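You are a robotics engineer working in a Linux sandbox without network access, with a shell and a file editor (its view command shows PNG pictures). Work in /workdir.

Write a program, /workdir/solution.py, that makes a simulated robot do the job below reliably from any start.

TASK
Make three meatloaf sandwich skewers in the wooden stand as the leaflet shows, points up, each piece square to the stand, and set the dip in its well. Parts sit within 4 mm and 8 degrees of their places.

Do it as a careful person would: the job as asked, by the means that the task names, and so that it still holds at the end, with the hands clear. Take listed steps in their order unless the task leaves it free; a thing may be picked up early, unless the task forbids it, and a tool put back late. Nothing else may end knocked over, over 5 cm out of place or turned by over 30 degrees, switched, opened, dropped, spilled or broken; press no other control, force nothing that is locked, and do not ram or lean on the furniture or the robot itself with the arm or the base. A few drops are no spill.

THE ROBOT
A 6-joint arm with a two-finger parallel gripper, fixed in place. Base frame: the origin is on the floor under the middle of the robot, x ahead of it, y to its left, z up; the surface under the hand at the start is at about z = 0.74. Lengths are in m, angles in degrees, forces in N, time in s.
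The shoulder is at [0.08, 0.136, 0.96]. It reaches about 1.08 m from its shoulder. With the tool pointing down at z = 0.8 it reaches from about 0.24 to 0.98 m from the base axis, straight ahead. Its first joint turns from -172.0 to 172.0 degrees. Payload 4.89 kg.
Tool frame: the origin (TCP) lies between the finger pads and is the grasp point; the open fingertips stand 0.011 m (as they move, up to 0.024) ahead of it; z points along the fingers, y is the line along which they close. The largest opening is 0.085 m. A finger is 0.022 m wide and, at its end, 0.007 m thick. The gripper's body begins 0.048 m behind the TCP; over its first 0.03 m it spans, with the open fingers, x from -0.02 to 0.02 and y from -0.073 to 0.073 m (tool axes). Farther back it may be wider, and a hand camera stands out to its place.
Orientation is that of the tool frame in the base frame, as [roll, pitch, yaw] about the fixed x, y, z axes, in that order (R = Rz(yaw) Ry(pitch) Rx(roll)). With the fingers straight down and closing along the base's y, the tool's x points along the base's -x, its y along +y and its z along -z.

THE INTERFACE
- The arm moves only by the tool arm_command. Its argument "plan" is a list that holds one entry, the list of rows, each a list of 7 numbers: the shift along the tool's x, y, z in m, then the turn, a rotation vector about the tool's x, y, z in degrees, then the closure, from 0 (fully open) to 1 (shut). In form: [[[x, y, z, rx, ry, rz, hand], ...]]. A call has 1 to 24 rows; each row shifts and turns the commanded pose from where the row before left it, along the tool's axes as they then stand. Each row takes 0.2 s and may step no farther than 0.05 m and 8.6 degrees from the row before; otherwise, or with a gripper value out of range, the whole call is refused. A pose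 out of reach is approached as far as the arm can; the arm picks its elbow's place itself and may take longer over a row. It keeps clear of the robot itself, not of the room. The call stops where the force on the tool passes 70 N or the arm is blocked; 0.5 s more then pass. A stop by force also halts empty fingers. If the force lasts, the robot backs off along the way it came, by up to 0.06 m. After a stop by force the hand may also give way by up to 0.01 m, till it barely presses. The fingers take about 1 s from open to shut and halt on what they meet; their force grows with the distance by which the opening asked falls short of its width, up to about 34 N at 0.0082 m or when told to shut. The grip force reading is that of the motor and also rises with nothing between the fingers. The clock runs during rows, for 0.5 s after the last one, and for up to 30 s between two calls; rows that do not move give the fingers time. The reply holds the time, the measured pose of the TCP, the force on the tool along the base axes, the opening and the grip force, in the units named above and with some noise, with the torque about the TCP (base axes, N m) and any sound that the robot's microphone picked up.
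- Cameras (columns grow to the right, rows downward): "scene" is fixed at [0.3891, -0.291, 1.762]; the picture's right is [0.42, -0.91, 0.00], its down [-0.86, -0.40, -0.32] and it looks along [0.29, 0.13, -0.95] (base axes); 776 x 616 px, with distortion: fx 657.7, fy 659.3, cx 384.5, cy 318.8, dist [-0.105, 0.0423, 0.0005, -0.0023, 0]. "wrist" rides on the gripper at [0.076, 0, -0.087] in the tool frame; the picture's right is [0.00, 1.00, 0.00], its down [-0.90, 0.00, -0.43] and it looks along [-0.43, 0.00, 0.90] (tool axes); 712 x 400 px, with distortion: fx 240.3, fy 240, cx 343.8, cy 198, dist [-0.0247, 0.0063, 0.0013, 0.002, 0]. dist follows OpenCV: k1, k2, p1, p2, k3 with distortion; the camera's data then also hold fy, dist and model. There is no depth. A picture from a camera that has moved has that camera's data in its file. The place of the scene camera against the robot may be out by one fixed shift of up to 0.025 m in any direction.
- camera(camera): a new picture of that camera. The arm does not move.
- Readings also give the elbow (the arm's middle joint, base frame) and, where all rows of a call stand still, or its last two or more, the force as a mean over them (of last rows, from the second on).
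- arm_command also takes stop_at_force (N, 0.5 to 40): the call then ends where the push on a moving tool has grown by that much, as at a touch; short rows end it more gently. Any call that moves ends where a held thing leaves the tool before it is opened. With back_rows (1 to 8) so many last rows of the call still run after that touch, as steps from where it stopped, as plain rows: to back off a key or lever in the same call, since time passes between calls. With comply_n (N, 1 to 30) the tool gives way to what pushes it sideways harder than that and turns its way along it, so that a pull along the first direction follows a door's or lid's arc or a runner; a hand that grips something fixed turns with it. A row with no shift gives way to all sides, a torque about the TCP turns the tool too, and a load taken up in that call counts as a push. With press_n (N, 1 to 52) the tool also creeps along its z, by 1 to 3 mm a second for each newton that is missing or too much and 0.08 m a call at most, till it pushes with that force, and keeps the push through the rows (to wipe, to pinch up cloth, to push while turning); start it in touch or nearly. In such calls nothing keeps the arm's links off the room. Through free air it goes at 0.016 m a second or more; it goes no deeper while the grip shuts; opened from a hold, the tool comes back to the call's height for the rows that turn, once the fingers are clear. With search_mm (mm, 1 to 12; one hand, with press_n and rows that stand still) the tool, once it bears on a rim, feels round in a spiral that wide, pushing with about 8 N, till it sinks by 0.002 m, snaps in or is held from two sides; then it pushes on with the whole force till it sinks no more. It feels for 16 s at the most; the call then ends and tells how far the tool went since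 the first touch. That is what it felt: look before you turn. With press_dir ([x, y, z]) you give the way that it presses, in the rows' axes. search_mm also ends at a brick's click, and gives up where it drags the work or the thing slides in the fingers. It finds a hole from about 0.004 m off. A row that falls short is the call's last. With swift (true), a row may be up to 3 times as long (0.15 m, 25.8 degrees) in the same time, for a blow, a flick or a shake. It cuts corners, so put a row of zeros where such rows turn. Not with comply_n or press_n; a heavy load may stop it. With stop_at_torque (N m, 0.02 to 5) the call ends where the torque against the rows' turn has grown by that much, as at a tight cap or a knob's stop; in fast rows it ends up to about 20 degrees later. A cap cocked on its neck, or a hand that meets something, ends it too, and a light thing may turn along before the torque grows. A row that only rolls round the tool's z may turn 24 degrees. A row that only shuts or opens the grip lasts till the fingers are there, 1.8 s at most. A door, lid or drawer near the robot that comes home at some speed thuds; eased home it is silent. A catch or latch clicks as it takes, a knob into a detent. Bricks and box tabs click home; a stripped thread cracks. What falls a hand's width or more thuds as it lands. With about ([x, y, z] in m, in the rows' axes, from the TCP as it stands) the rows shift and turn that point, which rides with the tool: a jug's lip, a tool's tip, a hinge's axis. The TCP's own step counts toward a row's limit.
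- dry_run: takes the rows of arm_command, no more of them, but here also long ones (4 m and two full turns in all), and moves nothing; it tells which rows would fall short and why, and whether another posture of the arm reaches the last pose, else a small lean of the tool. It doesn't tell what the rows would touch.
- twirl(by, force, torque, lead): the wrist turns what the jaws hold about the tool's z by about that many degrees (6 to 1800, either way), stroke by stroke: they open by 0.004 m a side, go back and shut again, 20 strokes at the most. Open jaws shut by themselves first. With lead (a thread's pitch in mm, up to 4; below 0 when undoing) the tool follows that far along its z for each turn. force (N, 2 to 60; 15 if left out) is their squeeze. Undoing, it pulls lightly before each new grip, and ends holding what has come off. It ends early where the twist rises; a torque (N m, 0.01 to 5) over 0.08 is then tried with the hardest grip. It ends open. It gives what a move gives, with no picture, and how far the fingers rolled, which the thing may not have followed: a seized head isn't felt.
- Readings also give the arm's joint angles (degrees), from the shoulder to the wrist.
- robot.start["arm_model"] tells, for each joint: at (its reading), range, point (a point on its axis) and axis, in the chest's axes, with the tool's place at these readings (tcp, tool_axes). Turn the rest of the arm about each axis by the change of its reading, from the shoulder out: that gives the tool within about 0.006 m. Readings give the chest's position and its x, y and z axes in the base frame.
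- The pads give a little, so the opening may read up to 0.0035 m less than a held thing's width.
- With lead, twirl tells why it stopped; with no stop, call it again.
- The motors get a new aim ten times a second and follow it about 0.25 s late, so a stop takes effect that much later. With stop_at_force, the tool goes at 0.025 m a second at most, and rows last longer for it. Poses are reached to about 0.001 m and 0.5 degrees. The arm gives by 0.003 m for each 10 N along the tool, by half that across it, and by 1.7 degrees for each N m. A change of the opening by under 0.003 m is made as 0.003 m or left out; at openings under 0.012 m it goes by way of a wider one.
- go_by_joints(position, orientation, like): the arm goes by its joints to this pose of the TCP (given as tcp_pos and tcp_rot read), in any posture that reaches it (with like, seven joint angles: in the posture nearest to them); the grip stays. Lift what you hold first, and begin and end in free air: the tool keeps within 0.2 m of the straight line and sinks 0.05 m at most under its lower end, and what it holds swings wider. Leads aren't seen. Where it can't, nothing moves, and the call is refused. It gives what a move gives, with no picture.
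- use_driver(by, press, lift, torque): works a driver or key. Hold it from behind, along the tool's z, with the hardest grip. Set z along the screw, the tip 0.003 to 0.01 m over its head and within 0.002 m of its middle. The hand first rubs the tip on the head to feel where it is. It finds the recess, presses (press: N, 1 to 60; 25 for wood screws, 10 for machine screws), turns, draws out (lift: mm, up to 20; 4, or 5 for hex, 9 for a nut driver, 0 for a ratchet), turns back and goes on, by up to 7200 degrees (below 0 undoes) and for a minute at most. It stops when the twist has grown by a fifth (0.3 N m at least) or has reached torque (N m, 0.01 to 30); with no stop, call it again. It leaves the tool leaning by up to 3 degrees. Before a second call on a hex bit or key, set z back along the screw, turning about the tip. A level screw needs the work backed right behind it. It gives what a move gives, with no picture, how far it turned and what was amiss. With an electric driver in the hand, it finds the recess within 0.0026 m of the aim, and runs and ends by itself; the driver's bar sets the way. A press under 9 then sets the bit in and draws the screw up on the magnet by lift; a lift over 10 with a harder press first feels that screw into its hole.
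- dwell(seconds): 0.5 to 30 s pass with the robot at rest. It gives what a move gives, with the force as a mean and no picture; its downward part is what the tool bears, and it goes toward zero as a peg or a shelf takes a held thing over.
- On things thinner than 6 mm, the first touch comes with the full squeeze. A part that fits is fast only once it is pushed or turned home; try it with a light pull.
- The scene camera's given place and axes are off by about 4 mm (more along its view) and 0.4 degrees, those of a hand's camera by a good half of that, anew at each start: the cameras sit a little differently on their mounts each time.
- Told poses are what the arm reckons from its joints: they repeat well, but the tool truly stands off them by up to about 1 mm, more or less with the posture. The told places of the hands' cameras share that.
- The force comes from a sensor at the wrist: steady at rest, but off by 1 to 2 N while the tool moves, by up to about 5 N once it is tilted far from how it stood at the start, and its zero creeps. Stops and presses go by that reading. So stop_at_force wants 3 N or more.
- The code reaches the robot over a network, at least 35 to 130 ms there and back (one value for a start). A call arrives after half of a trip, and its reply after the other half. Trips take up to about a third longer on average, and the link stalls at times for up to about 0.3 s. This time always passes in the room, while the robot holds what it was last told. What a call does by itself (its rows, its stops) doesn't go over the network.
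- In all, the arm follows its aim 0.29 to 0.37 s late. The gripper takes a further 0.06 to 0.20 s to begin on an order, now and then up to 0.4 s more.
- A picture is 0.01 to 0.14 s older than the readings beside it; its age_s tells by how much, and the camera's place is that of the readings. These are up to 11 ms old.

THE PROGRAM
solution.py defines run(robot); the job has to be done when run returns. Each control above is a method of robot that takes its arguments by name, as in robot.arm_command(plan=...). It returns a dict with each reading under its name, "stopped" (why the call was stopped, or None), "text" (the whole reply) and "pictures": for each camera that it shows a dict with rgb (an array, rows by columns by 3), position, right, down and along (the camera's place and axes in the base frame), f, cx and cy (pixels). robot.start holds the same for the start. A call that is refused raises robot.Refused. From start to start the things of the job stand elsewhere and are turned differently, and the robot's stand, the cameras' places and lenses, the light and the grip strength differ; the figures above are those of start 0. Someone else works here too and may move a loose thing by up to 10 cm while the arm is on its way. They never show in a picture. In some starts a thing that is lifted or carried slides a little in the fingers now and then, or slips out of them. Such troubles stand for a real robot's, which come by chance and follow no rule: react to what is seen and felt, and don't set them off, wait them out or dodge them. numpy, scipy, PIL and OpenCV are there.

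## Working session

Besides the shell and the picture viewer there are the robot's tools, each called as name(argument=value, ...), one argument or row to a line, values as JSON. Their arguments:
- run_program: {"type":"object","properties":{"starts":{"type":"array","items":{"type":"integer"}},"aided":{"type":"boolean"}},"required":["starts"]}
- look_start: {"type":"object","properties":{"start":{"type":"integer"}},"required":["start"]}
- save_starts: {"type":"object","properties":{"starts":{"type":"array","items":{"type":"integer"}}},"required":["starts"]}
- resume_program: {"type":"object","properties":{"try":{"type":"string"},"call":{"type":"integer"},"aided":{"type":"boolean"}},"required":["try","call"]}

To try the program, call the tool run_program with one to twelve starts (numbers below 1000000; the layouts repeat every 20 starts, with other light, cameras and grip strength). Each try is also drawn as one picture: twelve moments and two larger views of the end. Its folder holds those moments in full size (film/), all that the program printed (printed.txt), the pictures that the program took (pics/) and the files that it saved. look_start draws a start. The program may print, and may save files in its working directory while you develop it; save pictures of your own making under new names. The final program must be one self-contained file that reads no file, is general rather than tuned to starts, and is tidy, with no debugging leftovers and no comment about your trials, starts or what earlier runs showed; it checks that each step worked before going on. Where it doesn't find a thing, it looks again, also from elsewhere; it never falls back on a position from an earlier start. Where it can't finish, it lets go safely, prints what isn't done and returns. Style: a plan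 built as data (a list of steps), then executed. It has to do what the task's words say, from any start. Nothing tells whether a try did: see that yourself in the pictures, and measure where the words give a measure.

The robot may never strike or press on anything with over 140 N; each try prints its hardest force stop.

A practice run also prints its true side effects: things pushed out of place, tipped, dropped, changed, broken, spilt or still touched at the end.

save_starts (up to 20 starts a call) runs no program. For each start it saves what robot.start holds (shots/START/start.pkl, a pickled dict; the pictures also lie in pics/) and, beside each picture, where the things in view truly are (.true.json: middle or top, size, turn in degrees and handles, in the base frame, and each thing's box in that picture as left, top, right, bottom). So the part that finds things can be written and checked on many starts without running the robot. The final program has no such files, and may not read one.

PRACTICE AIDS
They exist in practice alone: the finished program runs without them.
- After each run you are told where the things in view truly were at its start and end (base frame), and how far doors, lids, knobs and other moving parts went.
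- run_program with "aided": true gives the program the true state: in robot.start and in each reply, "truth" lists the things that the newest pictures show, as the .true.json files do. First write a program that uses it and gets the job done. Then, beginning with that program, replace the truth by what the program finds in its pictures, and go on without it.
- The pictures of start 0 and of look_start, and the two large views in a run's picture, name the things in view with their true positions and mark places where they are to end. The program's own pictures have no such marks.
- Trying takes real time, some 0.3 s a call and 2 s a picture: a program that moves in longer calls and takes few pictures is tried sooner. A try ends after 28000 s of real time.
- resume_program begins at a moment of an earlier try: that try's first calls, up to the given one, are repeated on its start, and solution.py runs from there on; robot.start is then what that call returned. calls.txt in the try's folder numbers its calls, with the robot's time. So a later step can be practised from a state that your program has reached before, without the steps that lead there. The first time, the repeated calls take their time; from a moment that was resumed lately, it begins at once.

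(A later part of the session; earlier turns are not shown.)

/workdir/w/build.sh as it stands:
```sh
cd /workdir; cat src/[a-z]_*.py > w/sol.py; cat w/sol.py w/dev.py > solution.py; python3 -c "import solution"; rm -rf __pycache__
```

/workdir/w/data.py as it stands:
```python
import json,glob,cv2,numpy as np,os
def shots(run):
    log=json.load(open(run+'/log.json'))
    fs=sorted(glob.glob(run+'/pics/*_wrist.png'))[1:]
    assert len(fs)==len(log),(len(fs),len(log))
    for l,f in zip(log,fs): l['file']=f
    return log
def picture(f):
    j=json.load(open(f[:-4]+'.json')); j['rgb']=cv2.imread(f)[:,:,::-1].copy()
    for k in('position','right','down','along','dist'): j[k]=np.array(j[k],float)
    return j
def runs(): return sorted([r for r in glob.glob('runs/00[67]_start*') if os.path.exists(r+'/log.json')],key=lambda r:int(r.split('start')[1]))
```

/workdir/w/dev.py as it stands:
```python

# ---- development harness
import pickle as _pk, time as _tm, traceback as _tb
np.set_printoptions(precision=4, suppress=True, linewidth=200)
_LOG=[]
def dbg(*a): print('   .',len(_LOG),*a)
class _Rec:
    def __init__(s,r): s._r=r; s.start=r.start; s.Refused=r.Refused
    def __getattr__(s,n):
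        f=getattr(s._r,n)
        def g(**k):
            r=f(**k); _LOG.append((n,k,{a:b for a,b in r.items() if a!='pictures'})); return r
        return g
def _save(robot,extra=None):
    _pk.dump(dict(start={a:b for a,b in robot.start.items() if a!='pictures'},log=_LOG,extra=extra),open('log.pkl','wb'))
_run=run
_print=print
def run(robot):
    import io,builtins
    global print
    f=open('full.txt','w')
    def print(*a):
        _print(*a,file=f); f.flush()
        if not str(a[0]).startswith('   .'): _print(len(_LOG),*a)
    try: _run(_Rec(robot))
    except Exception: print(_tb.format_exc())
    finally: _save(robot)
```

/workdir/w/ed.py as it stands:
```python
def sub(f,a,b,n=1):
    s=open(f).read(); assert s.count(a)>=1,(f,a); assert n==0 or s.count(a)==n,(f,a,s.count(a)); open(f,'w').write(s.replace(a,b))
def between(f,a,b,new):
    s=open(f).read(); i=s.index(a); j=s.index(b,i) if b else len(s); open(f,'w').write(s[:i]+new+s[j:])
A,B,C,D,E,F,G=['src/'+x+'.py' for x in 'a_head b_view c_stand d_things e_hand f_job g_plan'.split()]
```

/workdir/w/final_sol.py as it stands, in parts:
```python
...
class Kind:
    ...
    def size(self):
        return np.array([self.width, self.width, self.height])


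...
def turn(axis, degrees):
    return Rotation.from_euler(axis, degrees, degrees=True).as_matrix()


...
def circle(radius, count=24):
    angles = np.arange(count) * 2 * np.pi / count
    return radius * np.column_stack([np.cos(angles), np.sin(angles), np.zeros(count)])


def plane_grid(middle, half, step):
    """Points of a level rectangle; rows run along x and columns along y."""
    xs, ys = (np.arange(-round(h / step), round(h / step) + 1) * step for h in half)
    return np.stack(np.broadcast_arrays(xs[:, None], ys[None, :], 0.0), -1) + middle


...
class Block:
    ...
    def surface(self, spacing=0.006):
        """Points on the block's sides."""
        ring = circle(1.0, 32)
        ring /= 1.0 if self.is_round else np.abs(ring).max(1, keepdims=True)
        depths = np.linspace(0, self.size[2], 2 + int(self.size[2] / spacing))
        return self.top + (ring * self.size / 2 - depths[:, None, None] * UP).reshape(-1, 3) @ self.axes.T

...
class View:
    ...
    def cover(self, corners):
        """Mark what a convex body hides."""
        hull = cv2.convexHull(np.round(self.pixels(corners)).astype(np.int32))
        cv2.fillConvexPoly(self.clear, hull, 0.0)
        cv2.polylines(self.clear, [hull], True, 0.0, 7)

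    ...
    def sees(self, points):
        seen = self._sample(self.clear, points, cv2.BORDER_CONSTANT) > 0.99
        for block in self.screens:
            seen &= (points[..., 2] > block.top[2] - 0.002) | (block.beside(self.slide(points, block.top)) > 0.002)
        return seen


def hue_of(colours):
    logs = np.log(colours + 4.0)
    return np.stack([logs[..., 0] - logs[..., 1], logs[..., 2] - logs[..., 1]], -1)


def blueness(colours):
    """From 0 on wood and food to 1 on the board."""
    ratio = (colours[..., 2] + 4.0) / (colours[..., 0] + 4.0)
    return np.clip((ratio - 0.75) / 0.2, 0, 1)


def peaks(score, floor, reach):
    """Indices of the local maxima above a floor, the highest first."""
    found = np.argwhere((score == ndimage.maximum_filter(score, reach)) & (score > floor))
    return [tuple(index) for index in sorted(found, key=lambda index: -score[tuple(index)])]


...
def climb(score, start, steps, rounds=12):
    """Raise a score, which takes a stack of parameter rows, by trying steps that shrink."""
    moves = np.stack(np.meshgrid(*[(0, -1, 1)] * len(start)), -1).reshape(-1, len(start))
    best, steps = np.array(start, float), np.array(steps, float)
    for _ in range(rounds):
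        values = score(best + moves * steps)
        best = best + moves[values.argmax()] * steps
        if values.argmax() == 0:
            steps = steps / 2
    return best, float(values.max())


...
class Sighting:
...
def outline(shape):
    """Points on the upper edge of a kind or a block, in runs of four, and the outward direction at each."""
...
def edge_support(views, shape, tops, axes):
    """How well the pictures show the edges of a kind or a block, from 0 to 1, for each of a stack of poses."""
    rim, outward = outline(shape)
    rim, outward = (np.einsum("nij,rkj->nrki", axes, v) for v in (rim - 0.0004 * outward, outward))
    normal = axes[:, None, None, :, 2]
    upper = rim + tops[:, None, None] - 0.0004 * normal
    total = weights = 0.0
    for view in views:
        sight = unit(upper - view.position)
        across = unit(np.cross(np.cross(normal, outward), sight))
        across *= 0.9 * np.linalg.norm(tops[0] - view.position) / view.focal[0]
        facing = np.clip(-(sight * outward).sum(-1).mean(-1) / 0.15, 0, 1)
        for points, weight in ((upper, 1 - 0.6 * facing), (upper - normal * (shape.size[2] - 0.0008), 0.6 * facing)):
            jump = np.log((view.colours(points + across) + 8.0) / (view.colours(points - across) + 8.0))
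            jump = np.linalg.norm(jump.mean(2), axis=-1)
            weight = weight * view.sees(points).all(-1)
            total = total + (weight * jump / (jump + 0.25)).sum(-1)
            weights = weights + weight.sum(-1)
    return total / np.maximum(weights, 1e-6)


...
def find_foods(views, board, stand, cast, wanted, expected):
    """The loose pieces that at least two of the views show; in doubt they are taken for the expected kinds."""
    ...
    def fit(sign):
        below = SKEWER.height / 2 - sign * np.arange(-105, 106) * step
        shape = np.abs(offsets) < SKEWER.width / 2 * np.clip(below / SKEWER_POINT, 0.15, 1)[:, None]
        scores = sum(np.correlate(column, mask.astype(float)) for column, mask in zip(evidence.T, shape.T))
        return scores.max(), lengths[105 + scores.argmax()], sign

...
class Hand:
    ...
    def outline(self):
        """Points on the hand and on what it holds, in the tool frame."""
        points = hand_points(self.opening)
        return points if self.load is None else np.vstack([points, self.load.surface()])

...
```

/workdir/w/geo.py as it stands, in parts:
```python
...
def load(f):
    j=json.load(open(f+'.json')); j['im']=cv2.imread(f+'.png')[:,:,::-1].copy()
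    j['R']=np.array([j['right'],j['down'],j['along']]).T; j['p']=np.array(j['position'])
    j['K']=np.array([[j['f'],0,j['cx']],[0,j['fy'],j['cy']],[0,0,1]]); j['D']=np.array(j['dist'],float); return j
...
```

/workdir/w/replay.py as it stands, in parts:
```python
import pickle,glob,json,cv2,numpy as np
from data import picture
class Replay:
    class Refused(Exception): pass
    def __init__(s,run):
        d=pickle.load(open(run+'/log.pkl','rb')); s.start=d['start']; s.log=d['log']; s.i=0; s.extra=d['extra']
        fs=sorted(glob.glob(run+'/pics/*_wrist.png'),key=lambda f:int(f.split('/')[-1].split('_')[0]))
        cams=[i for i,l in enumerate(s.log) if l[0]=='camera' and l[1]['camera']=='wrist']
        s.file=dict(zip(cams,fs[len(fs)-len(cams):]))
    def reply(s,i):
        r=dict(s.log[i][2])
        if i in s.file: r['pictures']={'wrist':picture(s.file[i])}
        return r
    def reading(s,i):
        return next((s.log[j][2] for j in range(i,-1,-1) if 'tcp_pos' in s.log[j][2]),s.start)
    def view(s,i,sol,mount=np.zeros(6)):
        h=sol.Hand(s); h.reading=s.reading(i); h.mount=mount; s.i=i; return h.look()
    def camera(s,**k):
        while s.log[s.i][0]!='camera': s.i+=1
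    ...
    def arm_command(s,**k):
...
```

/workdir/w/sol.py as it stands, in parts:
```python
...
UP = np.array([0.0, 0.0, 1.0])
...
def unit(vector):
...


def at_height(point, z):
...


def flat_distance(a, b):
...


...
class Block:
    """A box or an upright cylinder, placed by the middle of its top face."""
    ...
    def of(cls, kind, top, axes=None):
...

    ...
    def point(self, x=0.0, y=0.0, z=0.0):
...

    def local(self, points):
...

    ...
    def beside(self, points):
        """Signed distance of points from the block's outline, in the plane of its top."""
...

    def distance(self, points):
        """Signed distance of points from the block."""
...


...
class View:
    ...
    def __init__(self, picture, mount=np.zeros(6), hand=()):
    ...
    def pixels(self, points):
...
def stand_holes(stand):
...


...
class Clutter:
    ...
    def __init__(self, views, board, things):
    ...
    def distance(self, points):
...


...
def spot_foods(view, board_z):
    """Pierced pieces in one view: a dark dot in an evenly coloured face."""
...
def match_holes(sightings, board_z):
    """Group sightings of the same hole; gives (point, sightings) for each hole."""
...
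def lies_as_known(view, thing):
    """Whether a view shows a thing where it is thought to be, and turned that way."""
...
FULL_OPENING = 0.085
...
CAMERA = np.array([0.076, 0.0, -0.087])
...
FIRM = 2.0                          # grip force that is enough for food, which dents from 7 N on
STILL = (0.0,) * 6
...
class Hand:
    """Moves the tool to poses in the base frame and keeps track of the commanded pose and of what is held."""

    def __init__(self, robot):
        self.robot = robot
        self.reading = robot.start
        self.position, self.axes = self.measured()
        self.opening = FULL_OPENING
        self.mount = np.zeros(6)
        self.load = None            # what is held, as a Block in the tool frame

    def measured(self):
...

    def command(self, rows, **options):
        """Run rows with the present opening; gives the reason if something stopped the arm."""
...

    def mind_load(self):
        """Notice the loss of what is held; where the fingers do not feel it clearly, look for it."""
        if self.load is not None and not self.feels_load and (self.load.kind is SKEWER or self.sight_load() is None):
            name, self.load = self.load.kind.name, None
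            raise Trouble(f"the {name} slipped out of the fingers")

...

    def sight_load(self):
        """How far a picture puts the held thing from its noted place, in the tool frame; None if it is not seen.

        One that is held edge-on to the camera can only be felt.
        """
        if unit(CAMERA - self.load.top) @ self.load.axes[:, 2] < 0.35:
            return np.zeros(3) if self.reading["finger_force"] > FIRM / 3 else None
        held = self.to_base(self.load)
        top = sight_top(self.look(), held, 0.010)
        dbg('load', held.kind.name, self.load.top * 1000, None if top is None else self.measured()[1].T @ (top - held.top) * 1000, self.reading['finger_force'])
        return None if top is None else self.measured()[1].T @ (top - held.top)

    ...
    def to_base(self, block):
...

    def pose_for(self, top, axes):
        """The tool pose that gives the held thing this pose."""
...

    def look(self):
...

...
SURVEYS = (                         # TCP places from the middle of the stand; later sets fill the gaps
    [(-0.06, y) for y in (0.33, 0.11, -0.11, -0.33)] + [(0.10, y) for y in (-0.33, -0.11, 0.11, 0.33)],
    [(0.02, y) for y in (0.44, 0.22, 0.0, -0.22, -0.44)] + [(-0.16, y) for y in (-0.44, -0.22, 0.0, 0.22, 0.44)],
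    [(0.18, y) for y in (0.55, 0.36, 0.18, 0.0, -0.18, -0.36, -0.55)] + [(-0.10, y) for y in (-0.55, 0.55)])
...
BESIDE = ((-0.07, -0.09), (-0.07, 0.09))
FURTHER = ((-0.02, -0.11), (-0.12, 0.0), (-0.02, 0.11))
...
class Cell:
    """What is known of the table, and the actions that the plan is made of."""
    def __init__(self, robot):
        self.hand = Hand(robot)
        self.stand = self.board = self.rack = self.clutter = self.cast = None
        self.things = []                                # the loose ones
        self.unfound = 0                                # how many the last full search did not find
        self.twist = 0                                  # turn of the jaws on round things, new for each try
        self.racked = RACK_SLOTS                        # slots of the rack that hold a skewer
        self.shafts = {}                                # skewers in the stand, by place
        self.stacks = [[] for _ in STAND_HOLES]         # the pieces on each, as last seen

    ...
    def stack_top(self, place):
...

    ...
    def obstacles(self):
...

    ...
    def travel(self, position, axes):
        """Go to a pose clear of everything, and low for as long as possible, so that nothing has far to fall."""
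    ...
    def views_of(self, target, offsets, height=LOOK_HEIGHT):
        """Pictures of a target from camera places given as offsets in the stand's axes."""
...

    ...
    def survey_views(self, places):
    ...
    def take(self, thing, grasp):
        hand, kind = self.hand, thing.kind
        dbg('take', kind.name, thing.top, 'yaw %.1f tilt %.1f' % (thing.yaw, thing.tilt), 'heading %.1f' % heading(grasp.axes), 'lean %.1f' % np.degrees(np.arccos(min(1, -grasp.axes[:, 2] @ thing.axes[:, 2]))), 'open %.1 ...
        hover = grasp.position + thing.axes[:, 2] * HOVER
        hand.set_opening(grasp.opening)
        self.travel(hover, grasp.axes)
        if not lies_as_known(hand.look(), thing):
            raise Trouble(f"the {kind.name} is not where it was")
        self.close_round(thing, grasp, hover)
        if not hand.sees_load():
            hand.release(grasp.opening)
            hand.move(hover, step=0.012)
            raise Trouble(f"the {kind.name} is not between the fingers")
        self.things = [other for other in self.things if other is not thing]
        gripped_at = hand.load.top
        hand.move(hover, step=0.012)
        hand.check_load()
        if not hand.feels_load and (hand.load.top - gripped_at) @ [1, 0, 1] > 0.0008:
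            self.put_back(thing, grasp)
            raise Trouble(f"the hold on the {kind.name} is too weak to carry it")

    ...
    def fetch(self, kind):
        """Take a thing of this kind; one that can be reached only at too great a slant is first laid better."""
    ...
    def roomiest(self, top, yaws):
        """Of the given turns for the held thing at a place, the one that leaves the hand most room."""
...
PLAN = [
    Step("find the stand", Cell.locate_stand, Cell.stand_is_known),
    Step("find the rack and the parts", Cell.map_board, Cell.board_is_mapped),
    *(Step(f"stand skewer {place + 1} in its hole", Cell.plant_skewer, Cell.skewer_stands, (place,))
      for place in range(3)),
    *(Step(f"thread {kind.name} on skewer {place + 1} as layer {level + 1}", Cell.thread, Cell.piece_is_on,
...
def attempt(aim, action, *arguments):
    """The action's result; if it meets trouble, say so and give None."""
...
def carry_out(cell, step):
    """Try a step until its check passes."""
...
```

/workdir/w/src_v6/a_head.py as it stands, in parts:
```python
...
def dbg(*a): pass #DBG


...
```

View /workdir/w/a.png

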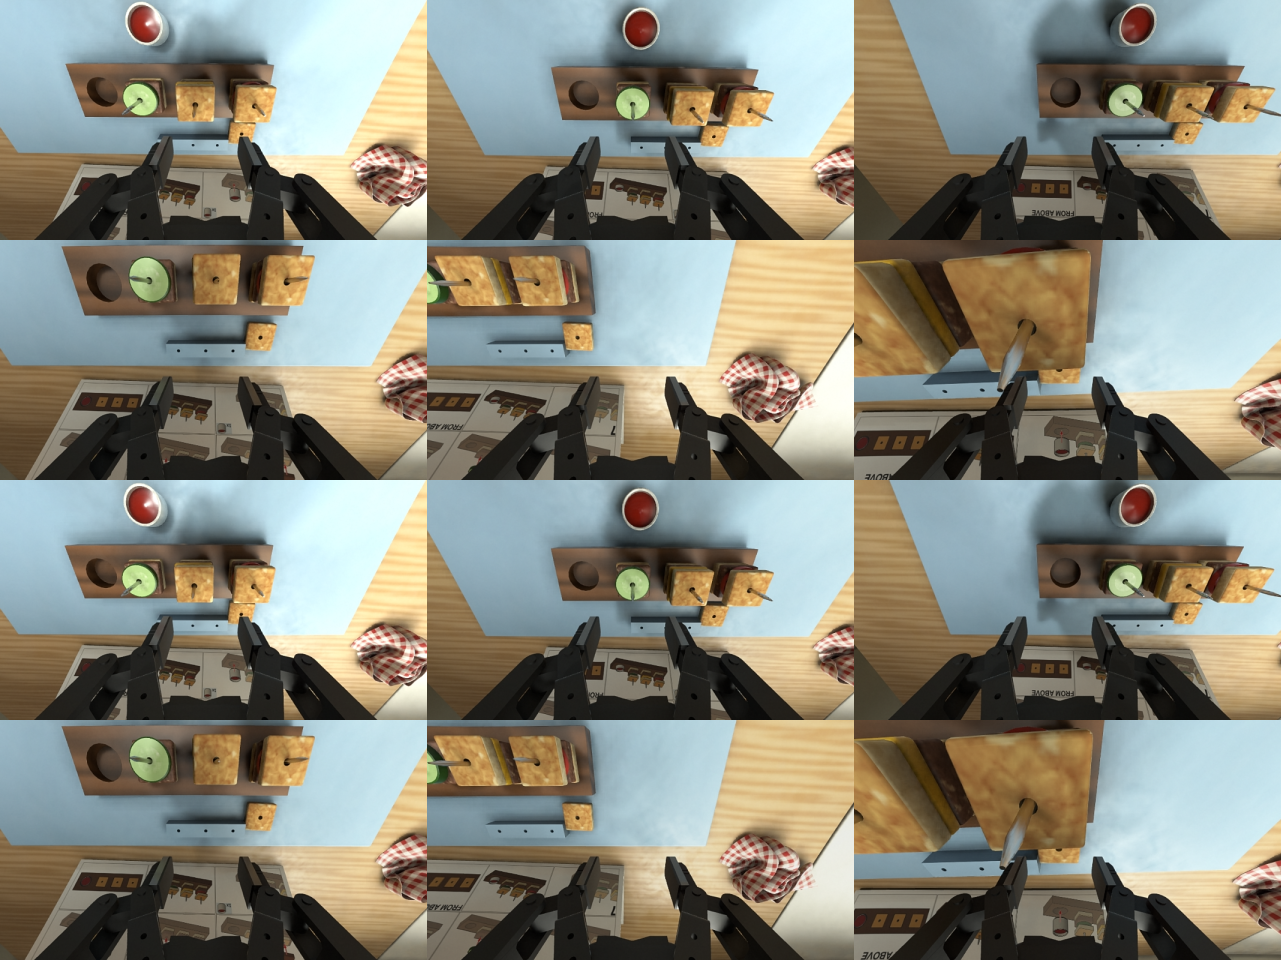

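```bash
cd /workdir && python3 - <<'EOF'
import sys; sys.path.insert(0,'w')
from ed import *
sub(E,'''    def __init__(self, robot):
        self.robot = robot
''','''    def __init__(self, robot, obstacles):
        self.robot = robot
        self.obstacles = obstacles
''')
sub(E,'''    def sight_load(self):
        """How far a picture puts the held thing from its noted place, in the tool frame; None if it is not seen.

        One that is held edge-on to the camera can only be felt.
        """
        if unit(CAMERA - self.load.top) @ self.load.axes[:, 2] < 0.35:
            return np.zeros(3) if self.reading["finger_force"] > FIRM / 3 else None
        held = self.to_base(self.load)
''','''    def is_hidden(self, point):
        """Whether something that is known stands between the camera and a point."""
        sight = np.linspace(point, self.position + self.axes @ CAMERA, 40)
        return any(block.top[2] > point[2] + 0.003 and block.distance(sight).min() < 0.004 for block in self.obstacles())

    def sight_load(self):
        """How far a picture puts the held thing from its noted place, in the tool frame; None if it is not seen.

        One that is hidden, or held edge-on to the camera, can only be felt.
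        """
        held = self.to_base(self.load)
        if unit(CAMERA - self.load.top) @ self.load.axes[:, 2] < 0.35 or self.is_hidden(held.top):
            return np.zeros(3) if self.feels_anything() else None
''')
sub(E,'''    def mind_load(self):''','''    def feels_anything(self):
        """Whether the fingers meet any resistance; so small a force takes several readings to tell from noise."""
        for _ in range(4):
            if self.reading["finger_force"] > FIRM / 4:
                return True
            self.command([STILL])
        return False

    def mind_load(self):''')
sub(F,"self.hand = Hand(robot)","self.hand = Hand(robot, self.obstacles)")
sub(F,"        if not lies_as_known(hand.look(), thing):","        if not (hand.is_hidden(thing.top) or lies_as_known(hand.look(), thing)):")
EOF
cat > w/exp6.py <<'EOF'

import pickle as _p6
def run(robot):
    rng=np.random.default_rng(int(abs(robot.start['tcp_pos'][0])*1e6+abs(robot.start['tcp_pos'][1])*1e5))
    cell=Cell(robot); hand=cell.hand; data=[]
    for step in PLAN[:5]: assert carry_out(cell,step)
    def truth(): return robot.camera(camera='wrist')['truth']
    def loose(kind):
        out=[]
        for t in truth():
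            c=np.array(t['centre'])
            if kind.name in t['name'] and all(np.linalg.norm(c-o.middle)>0.012 for o in cell.things+cell.stacked) and all(np.linalg.norm(c-s)>.008 for s in steep): out.append(t)
        return out
    steep=[]
    for step in PLAN[5:17]:
        place,level,kind=step.arguments; lost=False
        if len(cell.stacks[place])!=level: continue
        for mode in ('diag','perp','diag'):
            try:
                cell.fetch(kind)
                top=cell.stack_top(place)+UP*kind.height
                axes=cell.roomiest(top+UP*0.01,(90,-90))
                goal=at_height(top,cell.point_z+kind.height+0.016)
                here=at_height(hand.to_base(hand.load).top,goal[2])
                if mode=='perp': here=goal+cell.stand.axes[:,0]*0.1*np.sign(cell.stand.local(here)[0])
                pts=np.linspace(here,goal,60); pts=pts[cell.stand.beside(pts)<0.012]
                p=pts[rng.integers(len(pts))]; way=unit(goal-here)
                cell.travel(*hand.pose_for(p-way*0.04,axes))
                cl=1-hand.opening/FULL_OPENING; w=hand.axes.T@way*0.04
                robot.arm_command(plan=[[[*w,0,0,0,cl],[*(w*.3),0,0,0,cl-.1],[0,0,0,0,0,0,cl-.1]]])
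                hand.load=None; hand.opening+=0.0085; hand.command([STILL]*4); hand.position,hand.axes=hand.measured()
                cell.views_of(p,BESIDE[:1],0.2); T=loose(kind)
                if not T: cell.views_of(p,FURTHER[:1],0.25); T=loose(kind)
                if not T: print(kind.name,mode,'gone'); lost=True; break
                t=min(T,key=lambda t:np.linalg.norm(np.array(t['centre'])-p)); c=np.array(t['centre'])
                print('%s L%d P%d %s at'%(kind.name,level,place,mode),np.round(cell.stand.local(p)[:2]*1e3).astype(int),'->',np.round(cell.stand.local(c)*1e3).astype(int),'tilt',t.get('tilt'))
                tilt=t.get('tilt') or 0; tilt=min(tilt,180-tilt)
                if any(flat_distance(c,h)<0.004 for h in stand_holes(cell.stand)): print('   threaded'); break
                if tilt>38:
                    i0=len(_LOG)
                    cell.survey_views(SURVEYS[0]); i1=len(_LOG)
                    cell.views_of(c,BESIDE+FURTHER+((0.07,-0.06),(0.07,0.06),(0.0,0.0)))
                    data.append(dict(kind=kind.name,truth=t,calls=(i0,i1,len(_LOG)),mount=hand.mount,cast=cell.cast,
                        blocks={n:[(b.top,b.axes,b.size,b.is_round,b.kind and b.kind.name) for b in v] for n,v in dict(stand=[cell.stand],board=[cell.board],rack=[cell.rack],things=cell.things,stacked=cell.stacked).items()}))
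                    _p6.dump(data,open('steep.pkl','wb'))
                    steep.append(c); cell.unfound+=1
                    if all(o.kind is not kind for o in cell.things): lost=True; break
                else: cell.things.append(Block.of(kind,c+UP*kind.height/2))
            except Trouble as e:
                print('   trouble:',e)
                if hand.load is not None: attempt('x',cell.lay_down)
                if all(o.kind is not kind for o in cell.things): lost=True; break
        if not lost and any(o.kind is kind for o in cell.things):
            attempt(step.aim,step.action,cell,*step.arguments)
            if hand.load is not None: attempt('x',cell.lay_down)
EOF
sh w/build.sh; cat w/sol.py w/exp6.py w/dev.py > solution.py; python3 -c "import solution"; rm -rf __pycache__
```

```text
(no output)
```

run_program(
  starts=[60,65,67,69],
  aided=true,
)

```text
start 60: the program ran to its end; ended at 1385 s after 887 calls; force stops 0; side effects: none; picture: runs/028_start60/film.png
truly, at the start (base frame, m): dip pot middle [0.753, -0.241, 0.771], turned 58.0 degrees; toast square middle [0.554, -0.021, 0.759], turned 154.0 degrees; toast square middle [0.564, 0.123, 0.759], turned 98.0 degrees; steel skewer middle [0.76, -0.031, 0.804], turned -90.0 degrees; meatloaf square middle [0.567, -0.383, 0.76], turned 43.0 degrees; tomato slice middle [0.501, -0.298, 0.757], turned -113.0 degrees; toast square middle [0.778, 0.036, 0.759], turned -39.0 degrees; toast square middle [0.68, 0.237, 0.759], turned -94.0 degrees; steel skewer middle [0.76, -0.076, 0.804], turned -90.0 degrees; meatloaf square middle [0.564, -0.106, 0.76], turned 68.0 degrees; cheese square middle [0.778, -0.449, 0.757], turned -13.0 degrees; toast square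 middle [0.648, 0.132, 0.759], turned 5.0 degrees; toast square middle [0.775, 0.201, 0.759], turned -30.0 degrees; steel skewer middle [0.76, -0.121, 0.804], turned -90.0 degrees; meatloaf square middle [0.668, -0.494, 0.748], turned 48.0 degrees; cucumber slice middle [0.707, -0.318, 0.757], turned -122.0 degrees
truly, at the end (base frame, m): dip pot middle [0.753, -0.241, 0.771], turned 58.0 degrees; toast square middle [0.641, -0.024, 0.783], turned -40.0 degrees; toast square middle [0.598, 0.043, 0.775], turned 171.0 degrees; steel skewer middle [0.66, 0.006, 0.808], turned -90.0 degrees; meatloaf square middle [0.567, -0.383, 0.76], turned 43.0 degrees; tomato slice middle [0.501, -0.298, 0.757], turned -113.0 degrees; toast square middle [0.717, -0.045, 0.775], turned 171.0 degrees; toast square middle [0.729, 0.005, 0.769], turned 170.0 degrees; steel skewer middle [0.66, -0.064, 0.808], turned -90.0 degrees; meatloaf square middle [0.66, -0.065, 0.812], turned -90.0 degrees; cheese square middle [0.709, -0.213, 0.774], turned -90.0 degrees; toast square middle [0.66, -0.063, 0.797], turned 90.0 degrees; toast square middle [0.686, -0.065, 0.783], turned -86.0 degrees; steel skewer middle [0.66, -0.137, 0.808], turned -89.0 degrees; meatloaf square middle [0.668, -0.494, 0.748], turned 48.0 degrees; cucumber slice middle [0.707, -0.318, 0.757], turned -122.0 degrees
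193 toast L0 P0 diag at [ -3 144] -> [  0 136   7] tilt 0
220 toast L0 P0 perp at [ 53 112] -> [ 70 113  -7] tilt 151
249 toast L0 P0 diag at [-36 155] -> [-62 148  -1] tilt 90
297 thread toast on skewer 1 as layer 1: the toast is not where it was
323 toast L0 P1 diag at [-18  56] -> [-19  85  14] tilt 165
349 toast L0 P1 perp at [24 40] -> [25 39  7] tilt 0
373 toast L0 P1 diag at [16 54] -> [56 59 -1] tilt 90
451    trouble: a finger met something at the toast
520    trouble: a finger met something at the toast
589    trouble: a finger met something at the toast
665 thread toast on skewer 3 as layer 1: a finger met something at the toast
747 meatloaf L1 P1 diag at [-24  30] -> [-84  17 -16] tilt 180
771 meatloaf L1 P1 perp at [-41  40] -> [-92  34 -16] tilt 0
795 meatloaf L1 P1 diag at [-8 40] -> [-81   1 -16] tilt 180
853 cheese L2 P1 diag at [  50 -122] -> [  49 -109   -2] tilt 56

start 65: the program ran to its end; ended at 2102 s after 1387 calls; force stops 0; side effects: none; picture: runs/028_start65/film.png
truly, at the start (base frame, m): dip pot middle [0.476, -0.105, 0.771], turned 97.0 degrees; toast square middle [0.508, 0.305, 0.756], turned -18.0 degrees; toast square middle [0.576, 0.288, 0.759], turned 178.0 degrees; steel skewer middle [0.71, 0.019, 0.804], turned -90.0 degrees; meatloaf square middle [0.461, -0.213, 0.76], turned 110.0 degrees; tomato slice middle [0.482, -0.29, 0.757], turned 118.0 degrees; toast square middle [0.602, 0.208, 0.759], turned -97.0 degrees; toast square middle [0.715, 0.07, 0.759], turned 20.0 degrees; steel skewer middle [0.71, -0.026, 0.804], turned -90.0 degrees; meatloaf square middle [0.588, -0.285, 0.76], turned -170.0 degrees; cheese square middle [0.486, -0.395, 0.757], turned -137.0 degrees; toast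 square middle [0.702, 0.167, 0.759], turned -162.0 degrees; toast square middle [0.652, 0.284, 0.759], turned 159.0 degrees; steel skewer middle [0.71, -0.071, 0.804], turned -90.0 degrees; meatloaf square middle [0.704, -0.227, 0.76], turned -72.0 degrees; cucumber slice middle [0.489, -0.476, 0.745], turned -130.0 degrees
truly, at the end (base frame, m): dip pot middle [0.475, -0.105, 0.771], turned 97.0 degrees; toast square middle [0.607, -0.016, 0.795], turned -85.0 degrees; toast square middle [0.606, -0.087, 0.783], turned -89.0 degrees; steel skewer middle [0.607, 0.056, 0.808], turned -86.0 degrees; meatloaf square middle [0.608, 0.056, 0.811], turned 0.0 degrees; tomato slice middle [0.599, 0.057, 0.842], turned 79.0 degrees; toast square middle [0.579, 0.057, 0.783], turned -86.0 degrees; toast square middle [0.608, -0.086, 0.823], turned 1.0 degrees; steel skewer middle [0.607, -0.016, 0.808], turned -98.0 degrees; meatloaf square middle [0.607, -0.087, 0.798], turned -90.0 degrees; cheese square middle [0.486, -0.395, 0.757], turned -137.0 degrees; toast square middle [0.606, 0.058, 0.797], turned -95.0 degrees; toast square middle [0.573, 0.014, 0.791], turned -8.0 degrees; steel skewer middle [0.607, -0.087, 0.808], turned -88.0 degrees; meatloaf square middle [0.712, 0.052, 0.774], turned 171.0 degrees; cucumber slice middle [0.606, -0.087, 0.811], turned -32.0 degrees
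198 toast L0 P0 diag at [ -2 128] -> [ 14 170  -3] tilt 142
224 toast L0 P0 perp at [-12 112] -> [-89 104 -16] tilt 0
248 toast L0 P0 diag at [-14 111] -> [-25 111   8] tilt 0
298    trouble: the toast has shifted in the fingers
300 x: the toast slipped out of the fingers
384 toast L0 P1 perp at [ 0 40] -> [-25  71  22] tilt 134
441 toast L0 P1 diag at [43 75] -> [  1 114  21] tilt 13
441    threaded
515 thread toast on skewer 2 as layer 1: the toast is not where it was
547 toast L0 P2 diag at [-5 28] -> [ 1 39 20] tilt 18
547    threaded
666 meatloaf L1 P0 diag at [ -13 -114] -> [ -13 -103    9] tilt 0
692 meatloaf L1 P0 perp at [ 22 112] -> [ 72 142 -15] tilt 180
797 meatloaf L1 P0 diag at [  9 119] -> [ 99 108  -1] tilt 90
886 meatloaf L1 P2 diag at [-10 -89] -> [ -9 -84   9] tilt 0
909 meatloaf L1 P2 perp at [-17 -32] -> [-65 -33 -15] tilt 0
933 meatloaf L1 P2 diag at [-47 -33] -> [-89 -28 -15] tilt 180
997 tomato L2 P0 diag at [-35  18] -> [-91  11 -18] tilt 180
1024 tomato L2 P0 perp at [ -3 112] -> [ -7 113  67] tilt 94
1088 cucumber L2 P2 diag at [ -8 -58] -> [-15 -98   6] tilt 180
1115 cucumber L2 P2 perp at [-41 -32] -> [-69 -42 -18] tilt 0
1165 cucumber L2 P2 diag at [-18 -23] -> [-101  -17  -18] tilt 180
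1256 toast L3 P2 diag at [21 15] -> [-1 39 20] tilt 19
1256    threaded

start 67: the program ran to its end; ended at 1864 s after 1159 calls; force stops 0; side effects: none; picture: runs/028_start67/film.png
truly, at the start (base frame, m): dip pot middle [0.595, -0.354, 0.771], turned -91.0 degrees; toast square middle [0.601, 0.069, 0.759], turned 66.0 degrees; toast square middle [0.618, 0.256, 0.759], turned 75.0 degrees; steel skewer middle [0.81, 0.018, 0.804], turned -90.0 degrees; meatloaf square middle [0.826, -0.156, 0.76], turned 48.0 degrees; tomato slice middle [0.618, -0.165, 0.757], turned 91.0 degrees; toast square middle [0.633, 0.143, 0.759], turned -16.0 degrees; toast square middle [0.841, 0.286, 0.759], turned 69.0 degrees; steel skewer middle [0.81, -0.027, 0.804], turned -90.0 degrees; meatloaf square middle [0.586, -0.099, 0.76], turned -15.0 degrees; cheese square middle [0.674, -0.267, 0.757], turned -19.0 degrees; toast square middle [0.761, 0.203, 0.759], turned -164.0 degrees; toast square middle [0.821, 0.098, 0.759], turned -165.0 degrees; steel skewer middle [0.81, -0.072, 0.804], turned -90.0 degrees; meatloaf square middle [0.823, -0.314, 0.76], turned -15.0 degrees; cucumber slice middle [0.725, -0.455, 0.745], turned 94.0 degrees
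truly, at the end (base frame, m): dip pot middle [0.595, -0.354, 0.771], turned -91.0 degrees; toast square middle [0.647, -0.051, 0.774], turned -139.0 degrees; toast square middle [0.705, 0.053, 0.793], turned -26.0 degrees; meatloaf square middle [0.722, -0.038, 0.784], turned -113.0 degrees; tomato slice middle [0.618, -0.165, 0.757], turned 91.0 degrees; toast square middle [0.652, 0.028, 0.774], turned -179.0 degrees; toast square middle [0.693, -0.004, 0.799], turned 13.0 degrees; steel skewer middle [0.705, -0.017, 0.808], turned -89.0 degrees; meatloaf square middle [0.634, 0.001, 0.775], turned -78.0 degrees; cheese square middle [0.674, -0.267, 0.757], turned -19.0 degrees; toast square middle [0.718, 0.089, 0.783], turned -90.0 degrees; toast square middle [0.705, -0.088, 0.783], turned -91.0 degrees; steel skewer middle [0.706, -0.086, 0.808], turned -85.0 degrees; meatloaf square middle [0.707, -0.087, 0.799], turned 90.0 degrees; cucumber slice middle [0.701, -0.162, 0.772], turned 164.0 degrees; skewer stand middle [0.706, -0.055, 0.764], turned -89.0 degrees
195 toast L0 P0 diag at [-38 154] -> [-29 143   8] tilt 0
211    trouble: the toast slipped out of the fingers
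254 toast L0 P0 diag at [ 14 152] -> [ 12 140  15] tilt 20
315 toast L0 P1 diag at [ 9 60] -> [-7 61 24] tilt 90
374 toast L0 P1 perp at [-29  40] -> [-21  35  24] tilt 90
431 toast L0 P1 diag at [53 93] -> [  2 111  33] tilt 18
431    threaded
505 thread toast on skewer 2 as layer 1: the toast is not where it was
521    trouble: the toast is not between the fingers
532    trouble: a finger met something at the toast
594 toast L0 P2 diag at [-25 114] -> [-22 101  31] tilt 18
795 meatloaf L1 P0 diag at [ 4 99] -> [75 40 -1] tilt 27
821 meatloaf L1 P0 perp at [-29 112] -> [-73  56  -1] tilt 46
878 meatloaf L1 P0 diag at [45 29] -> [40 39  9] tilt 0
901 thread meatloaf on skewer 1 as layer 2: the skewer is not to be seen
921 meatloaf L1 P2 diag at [ 11 -12] -> [24 19  9] tilt 180
984    trouble: the fingers cannot get at the meatloaf
1073    trouble: the meatloaf is not where it was
1148 cucumber L2 P2 diag at [  1 -51] -> [  -6 -106   -3] tilt 31
1159    trouble: the cucumber is not where it was

start 69: the program ran to its end; ended at 1291 s after 859 calls; force stops 0; side effects: none; picture: runs/028_start69/film.png
truly, at the start (base frame, m): dip pot middle [0.56, -0.111, 0.771], turned -20.0 degrees; toast square middle [0.548, 0.05, 0.759], turned -161.0 degrees; toast square middle [0.767, 0.082, 0.759], turned -166.0 degrees; steel skewer middle [0.76, -0.032, 0.804], turned -90.0 degrees; meatloaf square middle [0.577, -0.323, 0.76], turned 25.0 degrees; tomato slice middle [0.575, -0.533, 0.745], turned -11.0 degrees; toast square middle [0.645, 0.113, 0.759], turned -94.0 degrees; toast square middle [0.57, -0.023, 0.759], turned 161.0 degrees; steel skewer middle [0.76, -0.077, 0.804], turned -90.0 degrees; meatloaf square middle [0.755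, -0.195, 0.76], turned 66.0 degrees; cheese square middle [0.756, -0.52, 0.745], turned -140.0 degrees; toast square middle [0.661, 0.199, 0.759], turned -178.0 degrees; toast square middle [0.795, 0.176, 0.759], turned -50.0 degrees; steel skewer middle [0.76, -0.122, 0.804], turned -90.0 degrees; meatloaf square middle [0.671, -0.298, 0.76], turned 72.0 degrees; cucumber slice middle [0.501, -0.406, 0.757], turned 1.0 degrees
truly, at the end (base frame, m): toast square middle [0.658, 0.005, 0.807], turned -112.0 degrees; toast square middle [0.657, -0.137, 0.783], turned 180.0 degrees; steel skewer middle [0.658, 0.005, 0.808], turned -105.0 degrees; meatloaf square middle [0.581, -0.052, 0.76], turned 110.0 degrees; tomato slice middle [0.575, -0.533, 0.745], turned -11.0 degrees; toast square middle [0.66, -0.067, 0.829], turned -133.0 degrees; toast square middle [0.632, -0.009, 0.791], turned -70.0 degrees; steel skewer middle [0.658, -0.067, 0.808], turned -92.0 degrees; meatloaf square middle [0.657, -0.069, 0.844], turned 179.0 degrees; cheese square middle [0.728, -0.054, 0.767], turned 89.0 degrees; toast square middle [0.657, 0.037, 0.783], turned -97.0 degrees; toast square middle [0.661, -0.056, 0.799], turned -16.0 degrees; steel skewer middle [0.657, -0.137, 0.808], turned -89.0 degrees; meatloaf square middle [0.671, -0.298, 0.76], turned 72.0 degrees; cucumber slice middle [0.501, -0.406, 0.757], turned 1.0 degrees; skewer stand middle [0.658, -0.105, 0.764], turned -89.0 degrees
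194 toast L0 P0 diag at [  0 148] -> [  0 139   8] tilt 0
220 toast L0 P0 perp at [ 22 112] -> [ 80 110  -4] tilt 152
244 toast L0 P0 diag at [-23 105] -> [-25 103  17] tilt 20
302 toast L0 P1 diag at [16 69] -> [  1 109  34] tilt 18
302    threaded
382    trouble: the toast is not where it was
408 toast L0 P2 perp at [  7 -32] -> [-2 37 53] tilt 14
408    threaded
447 thread toast on skewer 3 as layer 1: the toast is not where it was
490 meatloaf L1 P0 diag at [-16  50] -> [-79  52 -15] tilt 0
516 meatloaf L1 P0 perp at [ 27 112] -> [153 115 -19] tilt 159
527    trouble: a finger met something at the meatloaf
544 thread meatloaf on skewer 1 as layer 2: a finger met something at the meatloaf
555    trouble: a finger met something at the meatloaf
566    trouble: a finger met something at the meatloaf
577    trouble: a finger met something at the meatloaf
637 cheese L2 P1 diag at [  34 -122] -> [  31 -110    6] tilt 0
661 cheese L2 P1 perp at [19 40] -> [70 41 -7] tilt 151
763 cheese L2 P1 diag at [13 59] -> [68 50 -8] tilt 28
859 thread cheese on skewer 2 as layer 3: the cheese is not where it was
```

```bash
cd /workdir && sh w/build.sh && sed -i 's/sol.Hand(s);/sol.Hand(s,list);/' w/replay.py && ls runs/028_*/steep.pkl && cat > w/steep.py <<'EOF'
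import sys,glob,pickle,numpy as np
sys.path.insert(0,'w')
import sol
from replay import Replay
np.set_printoptions(precision=2,suppress=True,linewidth=200)
KIND={k.name:k for k in (*sol.FOODS,sol.DIP,sol.SKEWER)}
def cases(pat='runs/028_*'):
    for r in sorted(glob.glob(pat)):
        try: D=pickle.load(open(r+'/steep.pkl','rb'))
        except FileNotFoundError: continue
        R=Replay(r)
        for d in D:
            i0,i1,i2=d['calls']
            d['survey']=[R.view(i,sol,d['mount']) for i in range(i0,i1) if i in R.file]
            d['close']=[R.view(i,sol,d['mount']) for i in range(i1,i2) if i in R.file]
            d['B']={n:[sol.Block(t,a,s,rd,KIND.get(k)) for t,a,s,rd,k in v] for n,v in d['blocks'].items()}
            d['c']=np.array(d['truth']['centre']); d['run']=r[5:]
            yield d
if __name__=='__main__':
    import cv2
    rows=[]
    for d in cases():
        bz=d['B']['board'][0].top[2]; out=[]
        for vs in (d['survey'],d['close']):
            S=[s for v in vs for s in sol.spot_foods(v,bz)]
            near=[s for s in S if np.linalg.norm(np.cross(sol.unit(s.point-s.view.position),d['c']-s.view.position))<0.011]
            H=[(np.round((p-d['c'])*1e3).astype(int).tolist(),len(g),round(min(s.uneven for s in g),2)) for p,g in sol.match_holes(S,bz) if np.linalg.norm(p-d['c'])<0.016]
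            out+=[len(near),H]
        print(d['run'],d['kind'],d['truth']['tilt'],np.round(d['B']['stand'][0].local(d['c'])*1e3).astype(int),*out)
        ims=[]
        for v in d['close']:
            u,w=np.round(v.pixels(d['c'])).astype(int); im=cv2.copyMakeBorder(v.rgb.astype(np.uint8),60,60,60,60,0)[w:w+120,u:u+120]
            ims.append(im[:,:,::-1] if im.shape[:2]==(120,120) else np.zeros((120,120,3),np.uint8))
        rows.append(np.hstack(ims))
    cv2.imwrite('w/a.png',np.vstack(rows))
EOF
python3 w/steep.py
```

```text
runs/028_start60/steep.pkl
runs/028_start65/steep.pkl
runs/028_start67/steep.pkl
028_start60 toast 90 [-62 148  -1] 0 [] 0 []
028_start60 toast 90 [56 59 -1] 1 [] 0 [([-12, 8, 5], 2, np.float32(0.13))]
028_start60 cheese 56 [  49 -109   -2] 0 [] 2 [([4, 0, 4], 2, np.float32(-0.4))]
028_start65 toast 134 [-25  71  22] 6 [([-3, -4, 6], 6, np.float32(-0.12))] 6 [([-3, -4, 6], 6, np.float32(-0.15))]
028_start65 meatloaf 90 [ 99 108  -1] 0 [] 0 []
028_start65 tomato 94 [ -7 113  67] 2 [] 2 []
028_start67 toast 90 [-7 61 24] 3 [] 0 []
028_start67 toast 90 [-21  35  24] 1 [] 0 []
028_start67 meatloaf 46 [-73  56  -1] 4 [([-7, -1, 5], 4, np.float32(-0.05))] 6 [([-6, -1, 5], 6, np.float32(-0.05))]
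```

View /workdir/w/a.png

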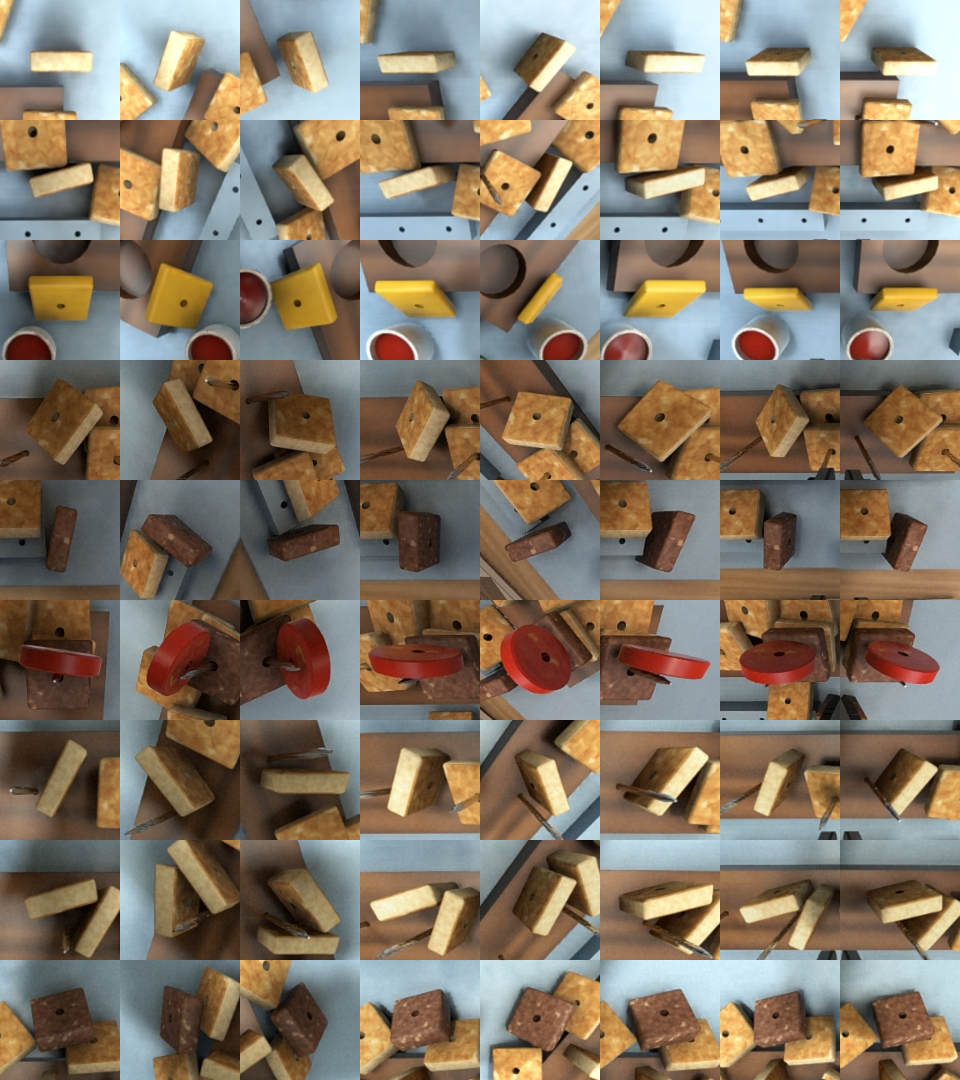

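```bash
cd /workdir && cat > src/d_toppled.py <<'EOF'
# --------------------------------------------------------------------------- a piece that has landed on its edge

STEEP = 42.0                        # tilt from which on a piece is found by its outline and not by its hole


class Backdrop:
    """The colours of the board and the stand, against which a piece shows whichever way it is turned."""

    def __init__(self, views, stand):
        grid = plane_grid(np.zeros(3), stand.size[:2] / 2 - 0.004, 0.004) @ stand.axes.T + stand.top
        self.wood = np.median(np.vstack([hue_of(view.colours(grid)[view.sees(grid)]) for view in views]), 0)

    def solid(self, views, points):
        """For each point, from 0 to 1, how well the views agree that something hides the backdrop there."""
        total, looks = np.log(0.5) * 2, 2.0
        for view in views:
            colours, seen = view.colours(points), view.sees(points)
            unlike_wood = np.clip((np.linalg.norm(hue_of(colours) - self.wood, axis=-1) - 0.08) / 0.1, 0, 1)
            total = total + seen * np.log(0.1 + 0.9 * np.minimum(unlike_wood, 1 - blueness(colours)))
            looks = looks + seen
        return np.exp(total / looks)


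def upright_places(views, backdrop, board, stand):
    """Places where something unknown stands up from the board or the stand, the likeliest first."""
    step, found = 0.002, []
    for base in (board, stand):
        grid = plane_grid(np.zeros(3), base.size[:2] / 2, step) @ base.axes.T + base.point(z=0.032)
        solid = ndimage.gaussian_filter(backdrop.solid(views, grid), 0.003 / step, mode="constant")
        found += [(solid[index], at_height(grid[index], base.top[2])) for index in peaks(solid, 0.55, 25)]
    dbg('upright', [(round(s, 2), stand.local(p) * 1000) for s, p in sorted(found, key=lambda place: -place[0])[:5]])
    return [place for _, place in sorted(found, key=lambda place: -place[0])]


def fit_upended(views, backdrop, kind, place):
    """The pose of a piece that stands on its edge or leans steeply at a place, and the support that it has."""
    rim = outline(kind)[0][:, 1] * 0.92
    core = np.vstack([rim + UP * side * (kind.height / 2 - 0.002) for side in (-1, 1)])

    def axes_of(rows):
        return Rotation.from_euler("ZYZ", rows[:, 3:], degrees=True).as_matrix()

    def filled(rows):
        return backdrop.solid(views, rows[:, None, :3] + np.einsum("nij,kj->nki", axes_of(rows), core)).mean(1)

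    def score(rows):
        axes = axes_of(rows)
        return edge_support(views, kind, rows[:, :3] + axes[:, :, 2] * kind.height / 2, axes) * filled(rows)

    rows = []
    for tilt in (45, 60, 75, 90):
        rise = (kind.width * np.sin(np.radians(tilt)) + kind.height * np.cos(np.radians(tilt))) / 2
        middles = plane_grid(place + UP * rise, (0.021, 0.021), 0.003).reshape(-1, 3)
        stack = np.array([(*middle, azimuth, tilt, 0) for middle in middles for azimuth in range(0, 360, 12)])
        stack = stack[np.argsort(-filled(stack))[:300]]
        rows += list(stack[np.argsort(-score(stack))[:2]])
    steps = 0.001, 0.001, 0.001, 3, 3, 0
    row, _ = max((climb(score, row, steps, 10) for row in rows), key=lambda fit: fit[1])
    row, support = climb(score, row, np.array([*steps[:5], 0 if kind.is_round else 6]) / 2, 10)
    axes = axes_of(row[None])[0]
    axes = axes if axes[2, 2] > 0 else axes @ turn("y", 180)
    return Block.of(kind, row[:3] + axes[:, 2] * kind.height / 2, axes), support
EOF
python3 - <<'EOF'
import sys; sys.path.insert(0,'w')
from ed import *
sub(D,'''    normal = axes[:, None, None, :, 2]
    upper = rim + tops[:, None, None] - 0.0004 * normal
    total = weights = 0.0
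    for view in views:
        sight''','''    total = weights = 0.0
    for view in views:
        from_behind = ((view.position - tops) * axes[:, :, 2]).sum(-1)[:, None, None, None] < -shape.size[2] / 2
        normal = axes[:, None, None, :, 2] * np.where(from_behind, -1, 1)
        upper = rim + tops[:, None, None] + normal * (from_behind * shape.size[2] - 0.0004)
        sight''')
sub(B,'''    moves = np.stack(np.meshgrid(*[(0, -1, 1)] * len(start)), -1).reshape(-1, len(start))
''','''    moves = np.stack(np.meshgrid(*[(0, -1, 1) if step else (0,) for step in steps]), -1).reshape(-1, len(start))
''')
EOF
sh w/build.sh; cat > w/t_steep.py <<'EOF'
from steep import *
import time,cv2
sol.dbg=lambda *a:None
def covered(views,d):
    B=d['B']; st=B['stand'][0]
    rods=[sol.Block(sol.at_height(h,st.top[2]+0.085),np.eye(3),np.array([.006,.006,.085]),True) for h in sol.stand_holes(st)]
    for v in views:
        for b in B['things']+B['stacked']+rods: v.cover(b.surface())
    return views
rows=[]
for d in cases(*sys.argv[1:]):
    B=d['B']; st,bd=B['stand'][0],B['board'][0]; kind=KIND[d['kind']]
    near=lambda p:np.linalg.norm(p-d['c'])<0.02
    got=sol.find_foods(d['survey'],bd,st,d['cast'],near,[kind])
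    t0=time.time(); V=covered(d['survey'],d); bk=sol.Backdrop(V,st); P=sol.upright_places(V,bk,bd,st)
    idx=[i for i,p in enumerate(P) if sol.flat_distance(p,d['c'])<0.03]
    print(d['run'],d['kind'],d['truth']['tilt'],np.round(st.local(d['c'])*1e3).astype(int),'byhole',[(g.kind.name,round(g.tilt),round(g.merit,2)) for g in got],'places',len(P),idx,'%.1fs'%(time.time()-t0))
    V=covered(d['close'],d); V=[V[i] for i in (0,2,4,5,7)]; bk=sol.Backdrop(V,st); ims=[]
    for i in idx[:2]:
        t0=time.time(); b,s=sol.fit_upended(V,bk,kind,P[i])
        print('      place',np.round(st.local(P[i])*1e3).astype(int),'err',(b.middle-d['c'])*1e3,'tilt %.0f sup %.2f %.1fs'%(b.tilt,s,time.time()-t0))
        if not ims:
          for v in d['close']:
            u,w=np.round(v.pixels(d['c'])).astype(int); im=v.rgb.astype(np.uint8).copy()
            for q in v.pixels(b.surface(1)): cv2.circle(im,tuple(np.round(q).astype(int).tolist()),0,(0,255,0),-1)
            im=cv2.copyMakeBorder(im,50,50,50,50,0)[w:w+100,u:u+100]
            ims.append(im[:,:,::-1] if im.shape[:2]==(100,100) else np.zeros((100,100,3),np.uint8))
          rows.append(np.hstack(ims))
cv2.imwrite('w/a.png',np.vstack(rows))
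EOF
python3 w/t_steep.py
```

```text
028_start60 toast 90 [-62 148  -1] byhole [] places 3 [0] 0.1s
      place [-61 132 -24] err [0.25 0.38 1.52] tilt 89 sup 0.44 8.0s
028_start60 toast 90 [56 59 -1] byhole [] places 3 [1] 0.1s
      place [ 61  50 -24] err [-0.42  0.72 -1.37] tilt 89 sup 0.50 8.0s
028_start60 cheese 56 [  49 -109   -2] byhole [] places 7 [0, 3] 0.1s
      place [ 40 -94 -24] err [ 0.21  0.39 -0.89] tilt 58 sup 0.55 6.1s
      place [  34 -104    0] err [-7.38  0.27 10.22] tilt 64 sup 0.39 7.3s
028_start65 toast 134 [-25  71  22] byhole [('toast', 48, 0.66)] places 7 [1, 2] 0.1s
      place [-32  61 -24] err [ -1.72   2.44 -16.76] tilt 81 sup 0.37 5.2s
      place [-32  78   0] err [ 0.68  0.75 -0.06] tilt 47 sup 0.53 5.4s
028_start65 meatloaf 90 [ 99 108  -1] byhole [] places 9 [] 0.1s
028_start65 tomato 94 [ -7 113  67] byhole [] places 9 [3] 0.2s
      place [-34 104   0] err [-28.81  -8.44 -45.13] tilt 66 sup 0.37 6.7s
028_start67 toast 90 [-7 61 24] byhole [] places 5 [0, 1] 0.1s
      place [-14  64 -24] err [  0.48   1.06 -13.21] tilt 87 sup 0.39 6.4s
      place [-16  62   0] err [-0.05 -0.21 -1.05] tilt 88 sup 0.53 6.2s
028_start67 toast 90 [-21  35  24] byhole [] places 7 [0, 1, 2, 3] 0.1s
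      place [-14  64 -24] err [  9.67  24.31 -30.41] tilt 61 sup 0.36 5.9s
      place [-16  60   0] err [-0.68  0.53 -2.24] tilt 89 sup 0.50 5.7s
028_start67 meatloaf 46 [-73  56  -1] byhole [('meatloaf', 49, 0.67)] places 8 [] 0.1s
```

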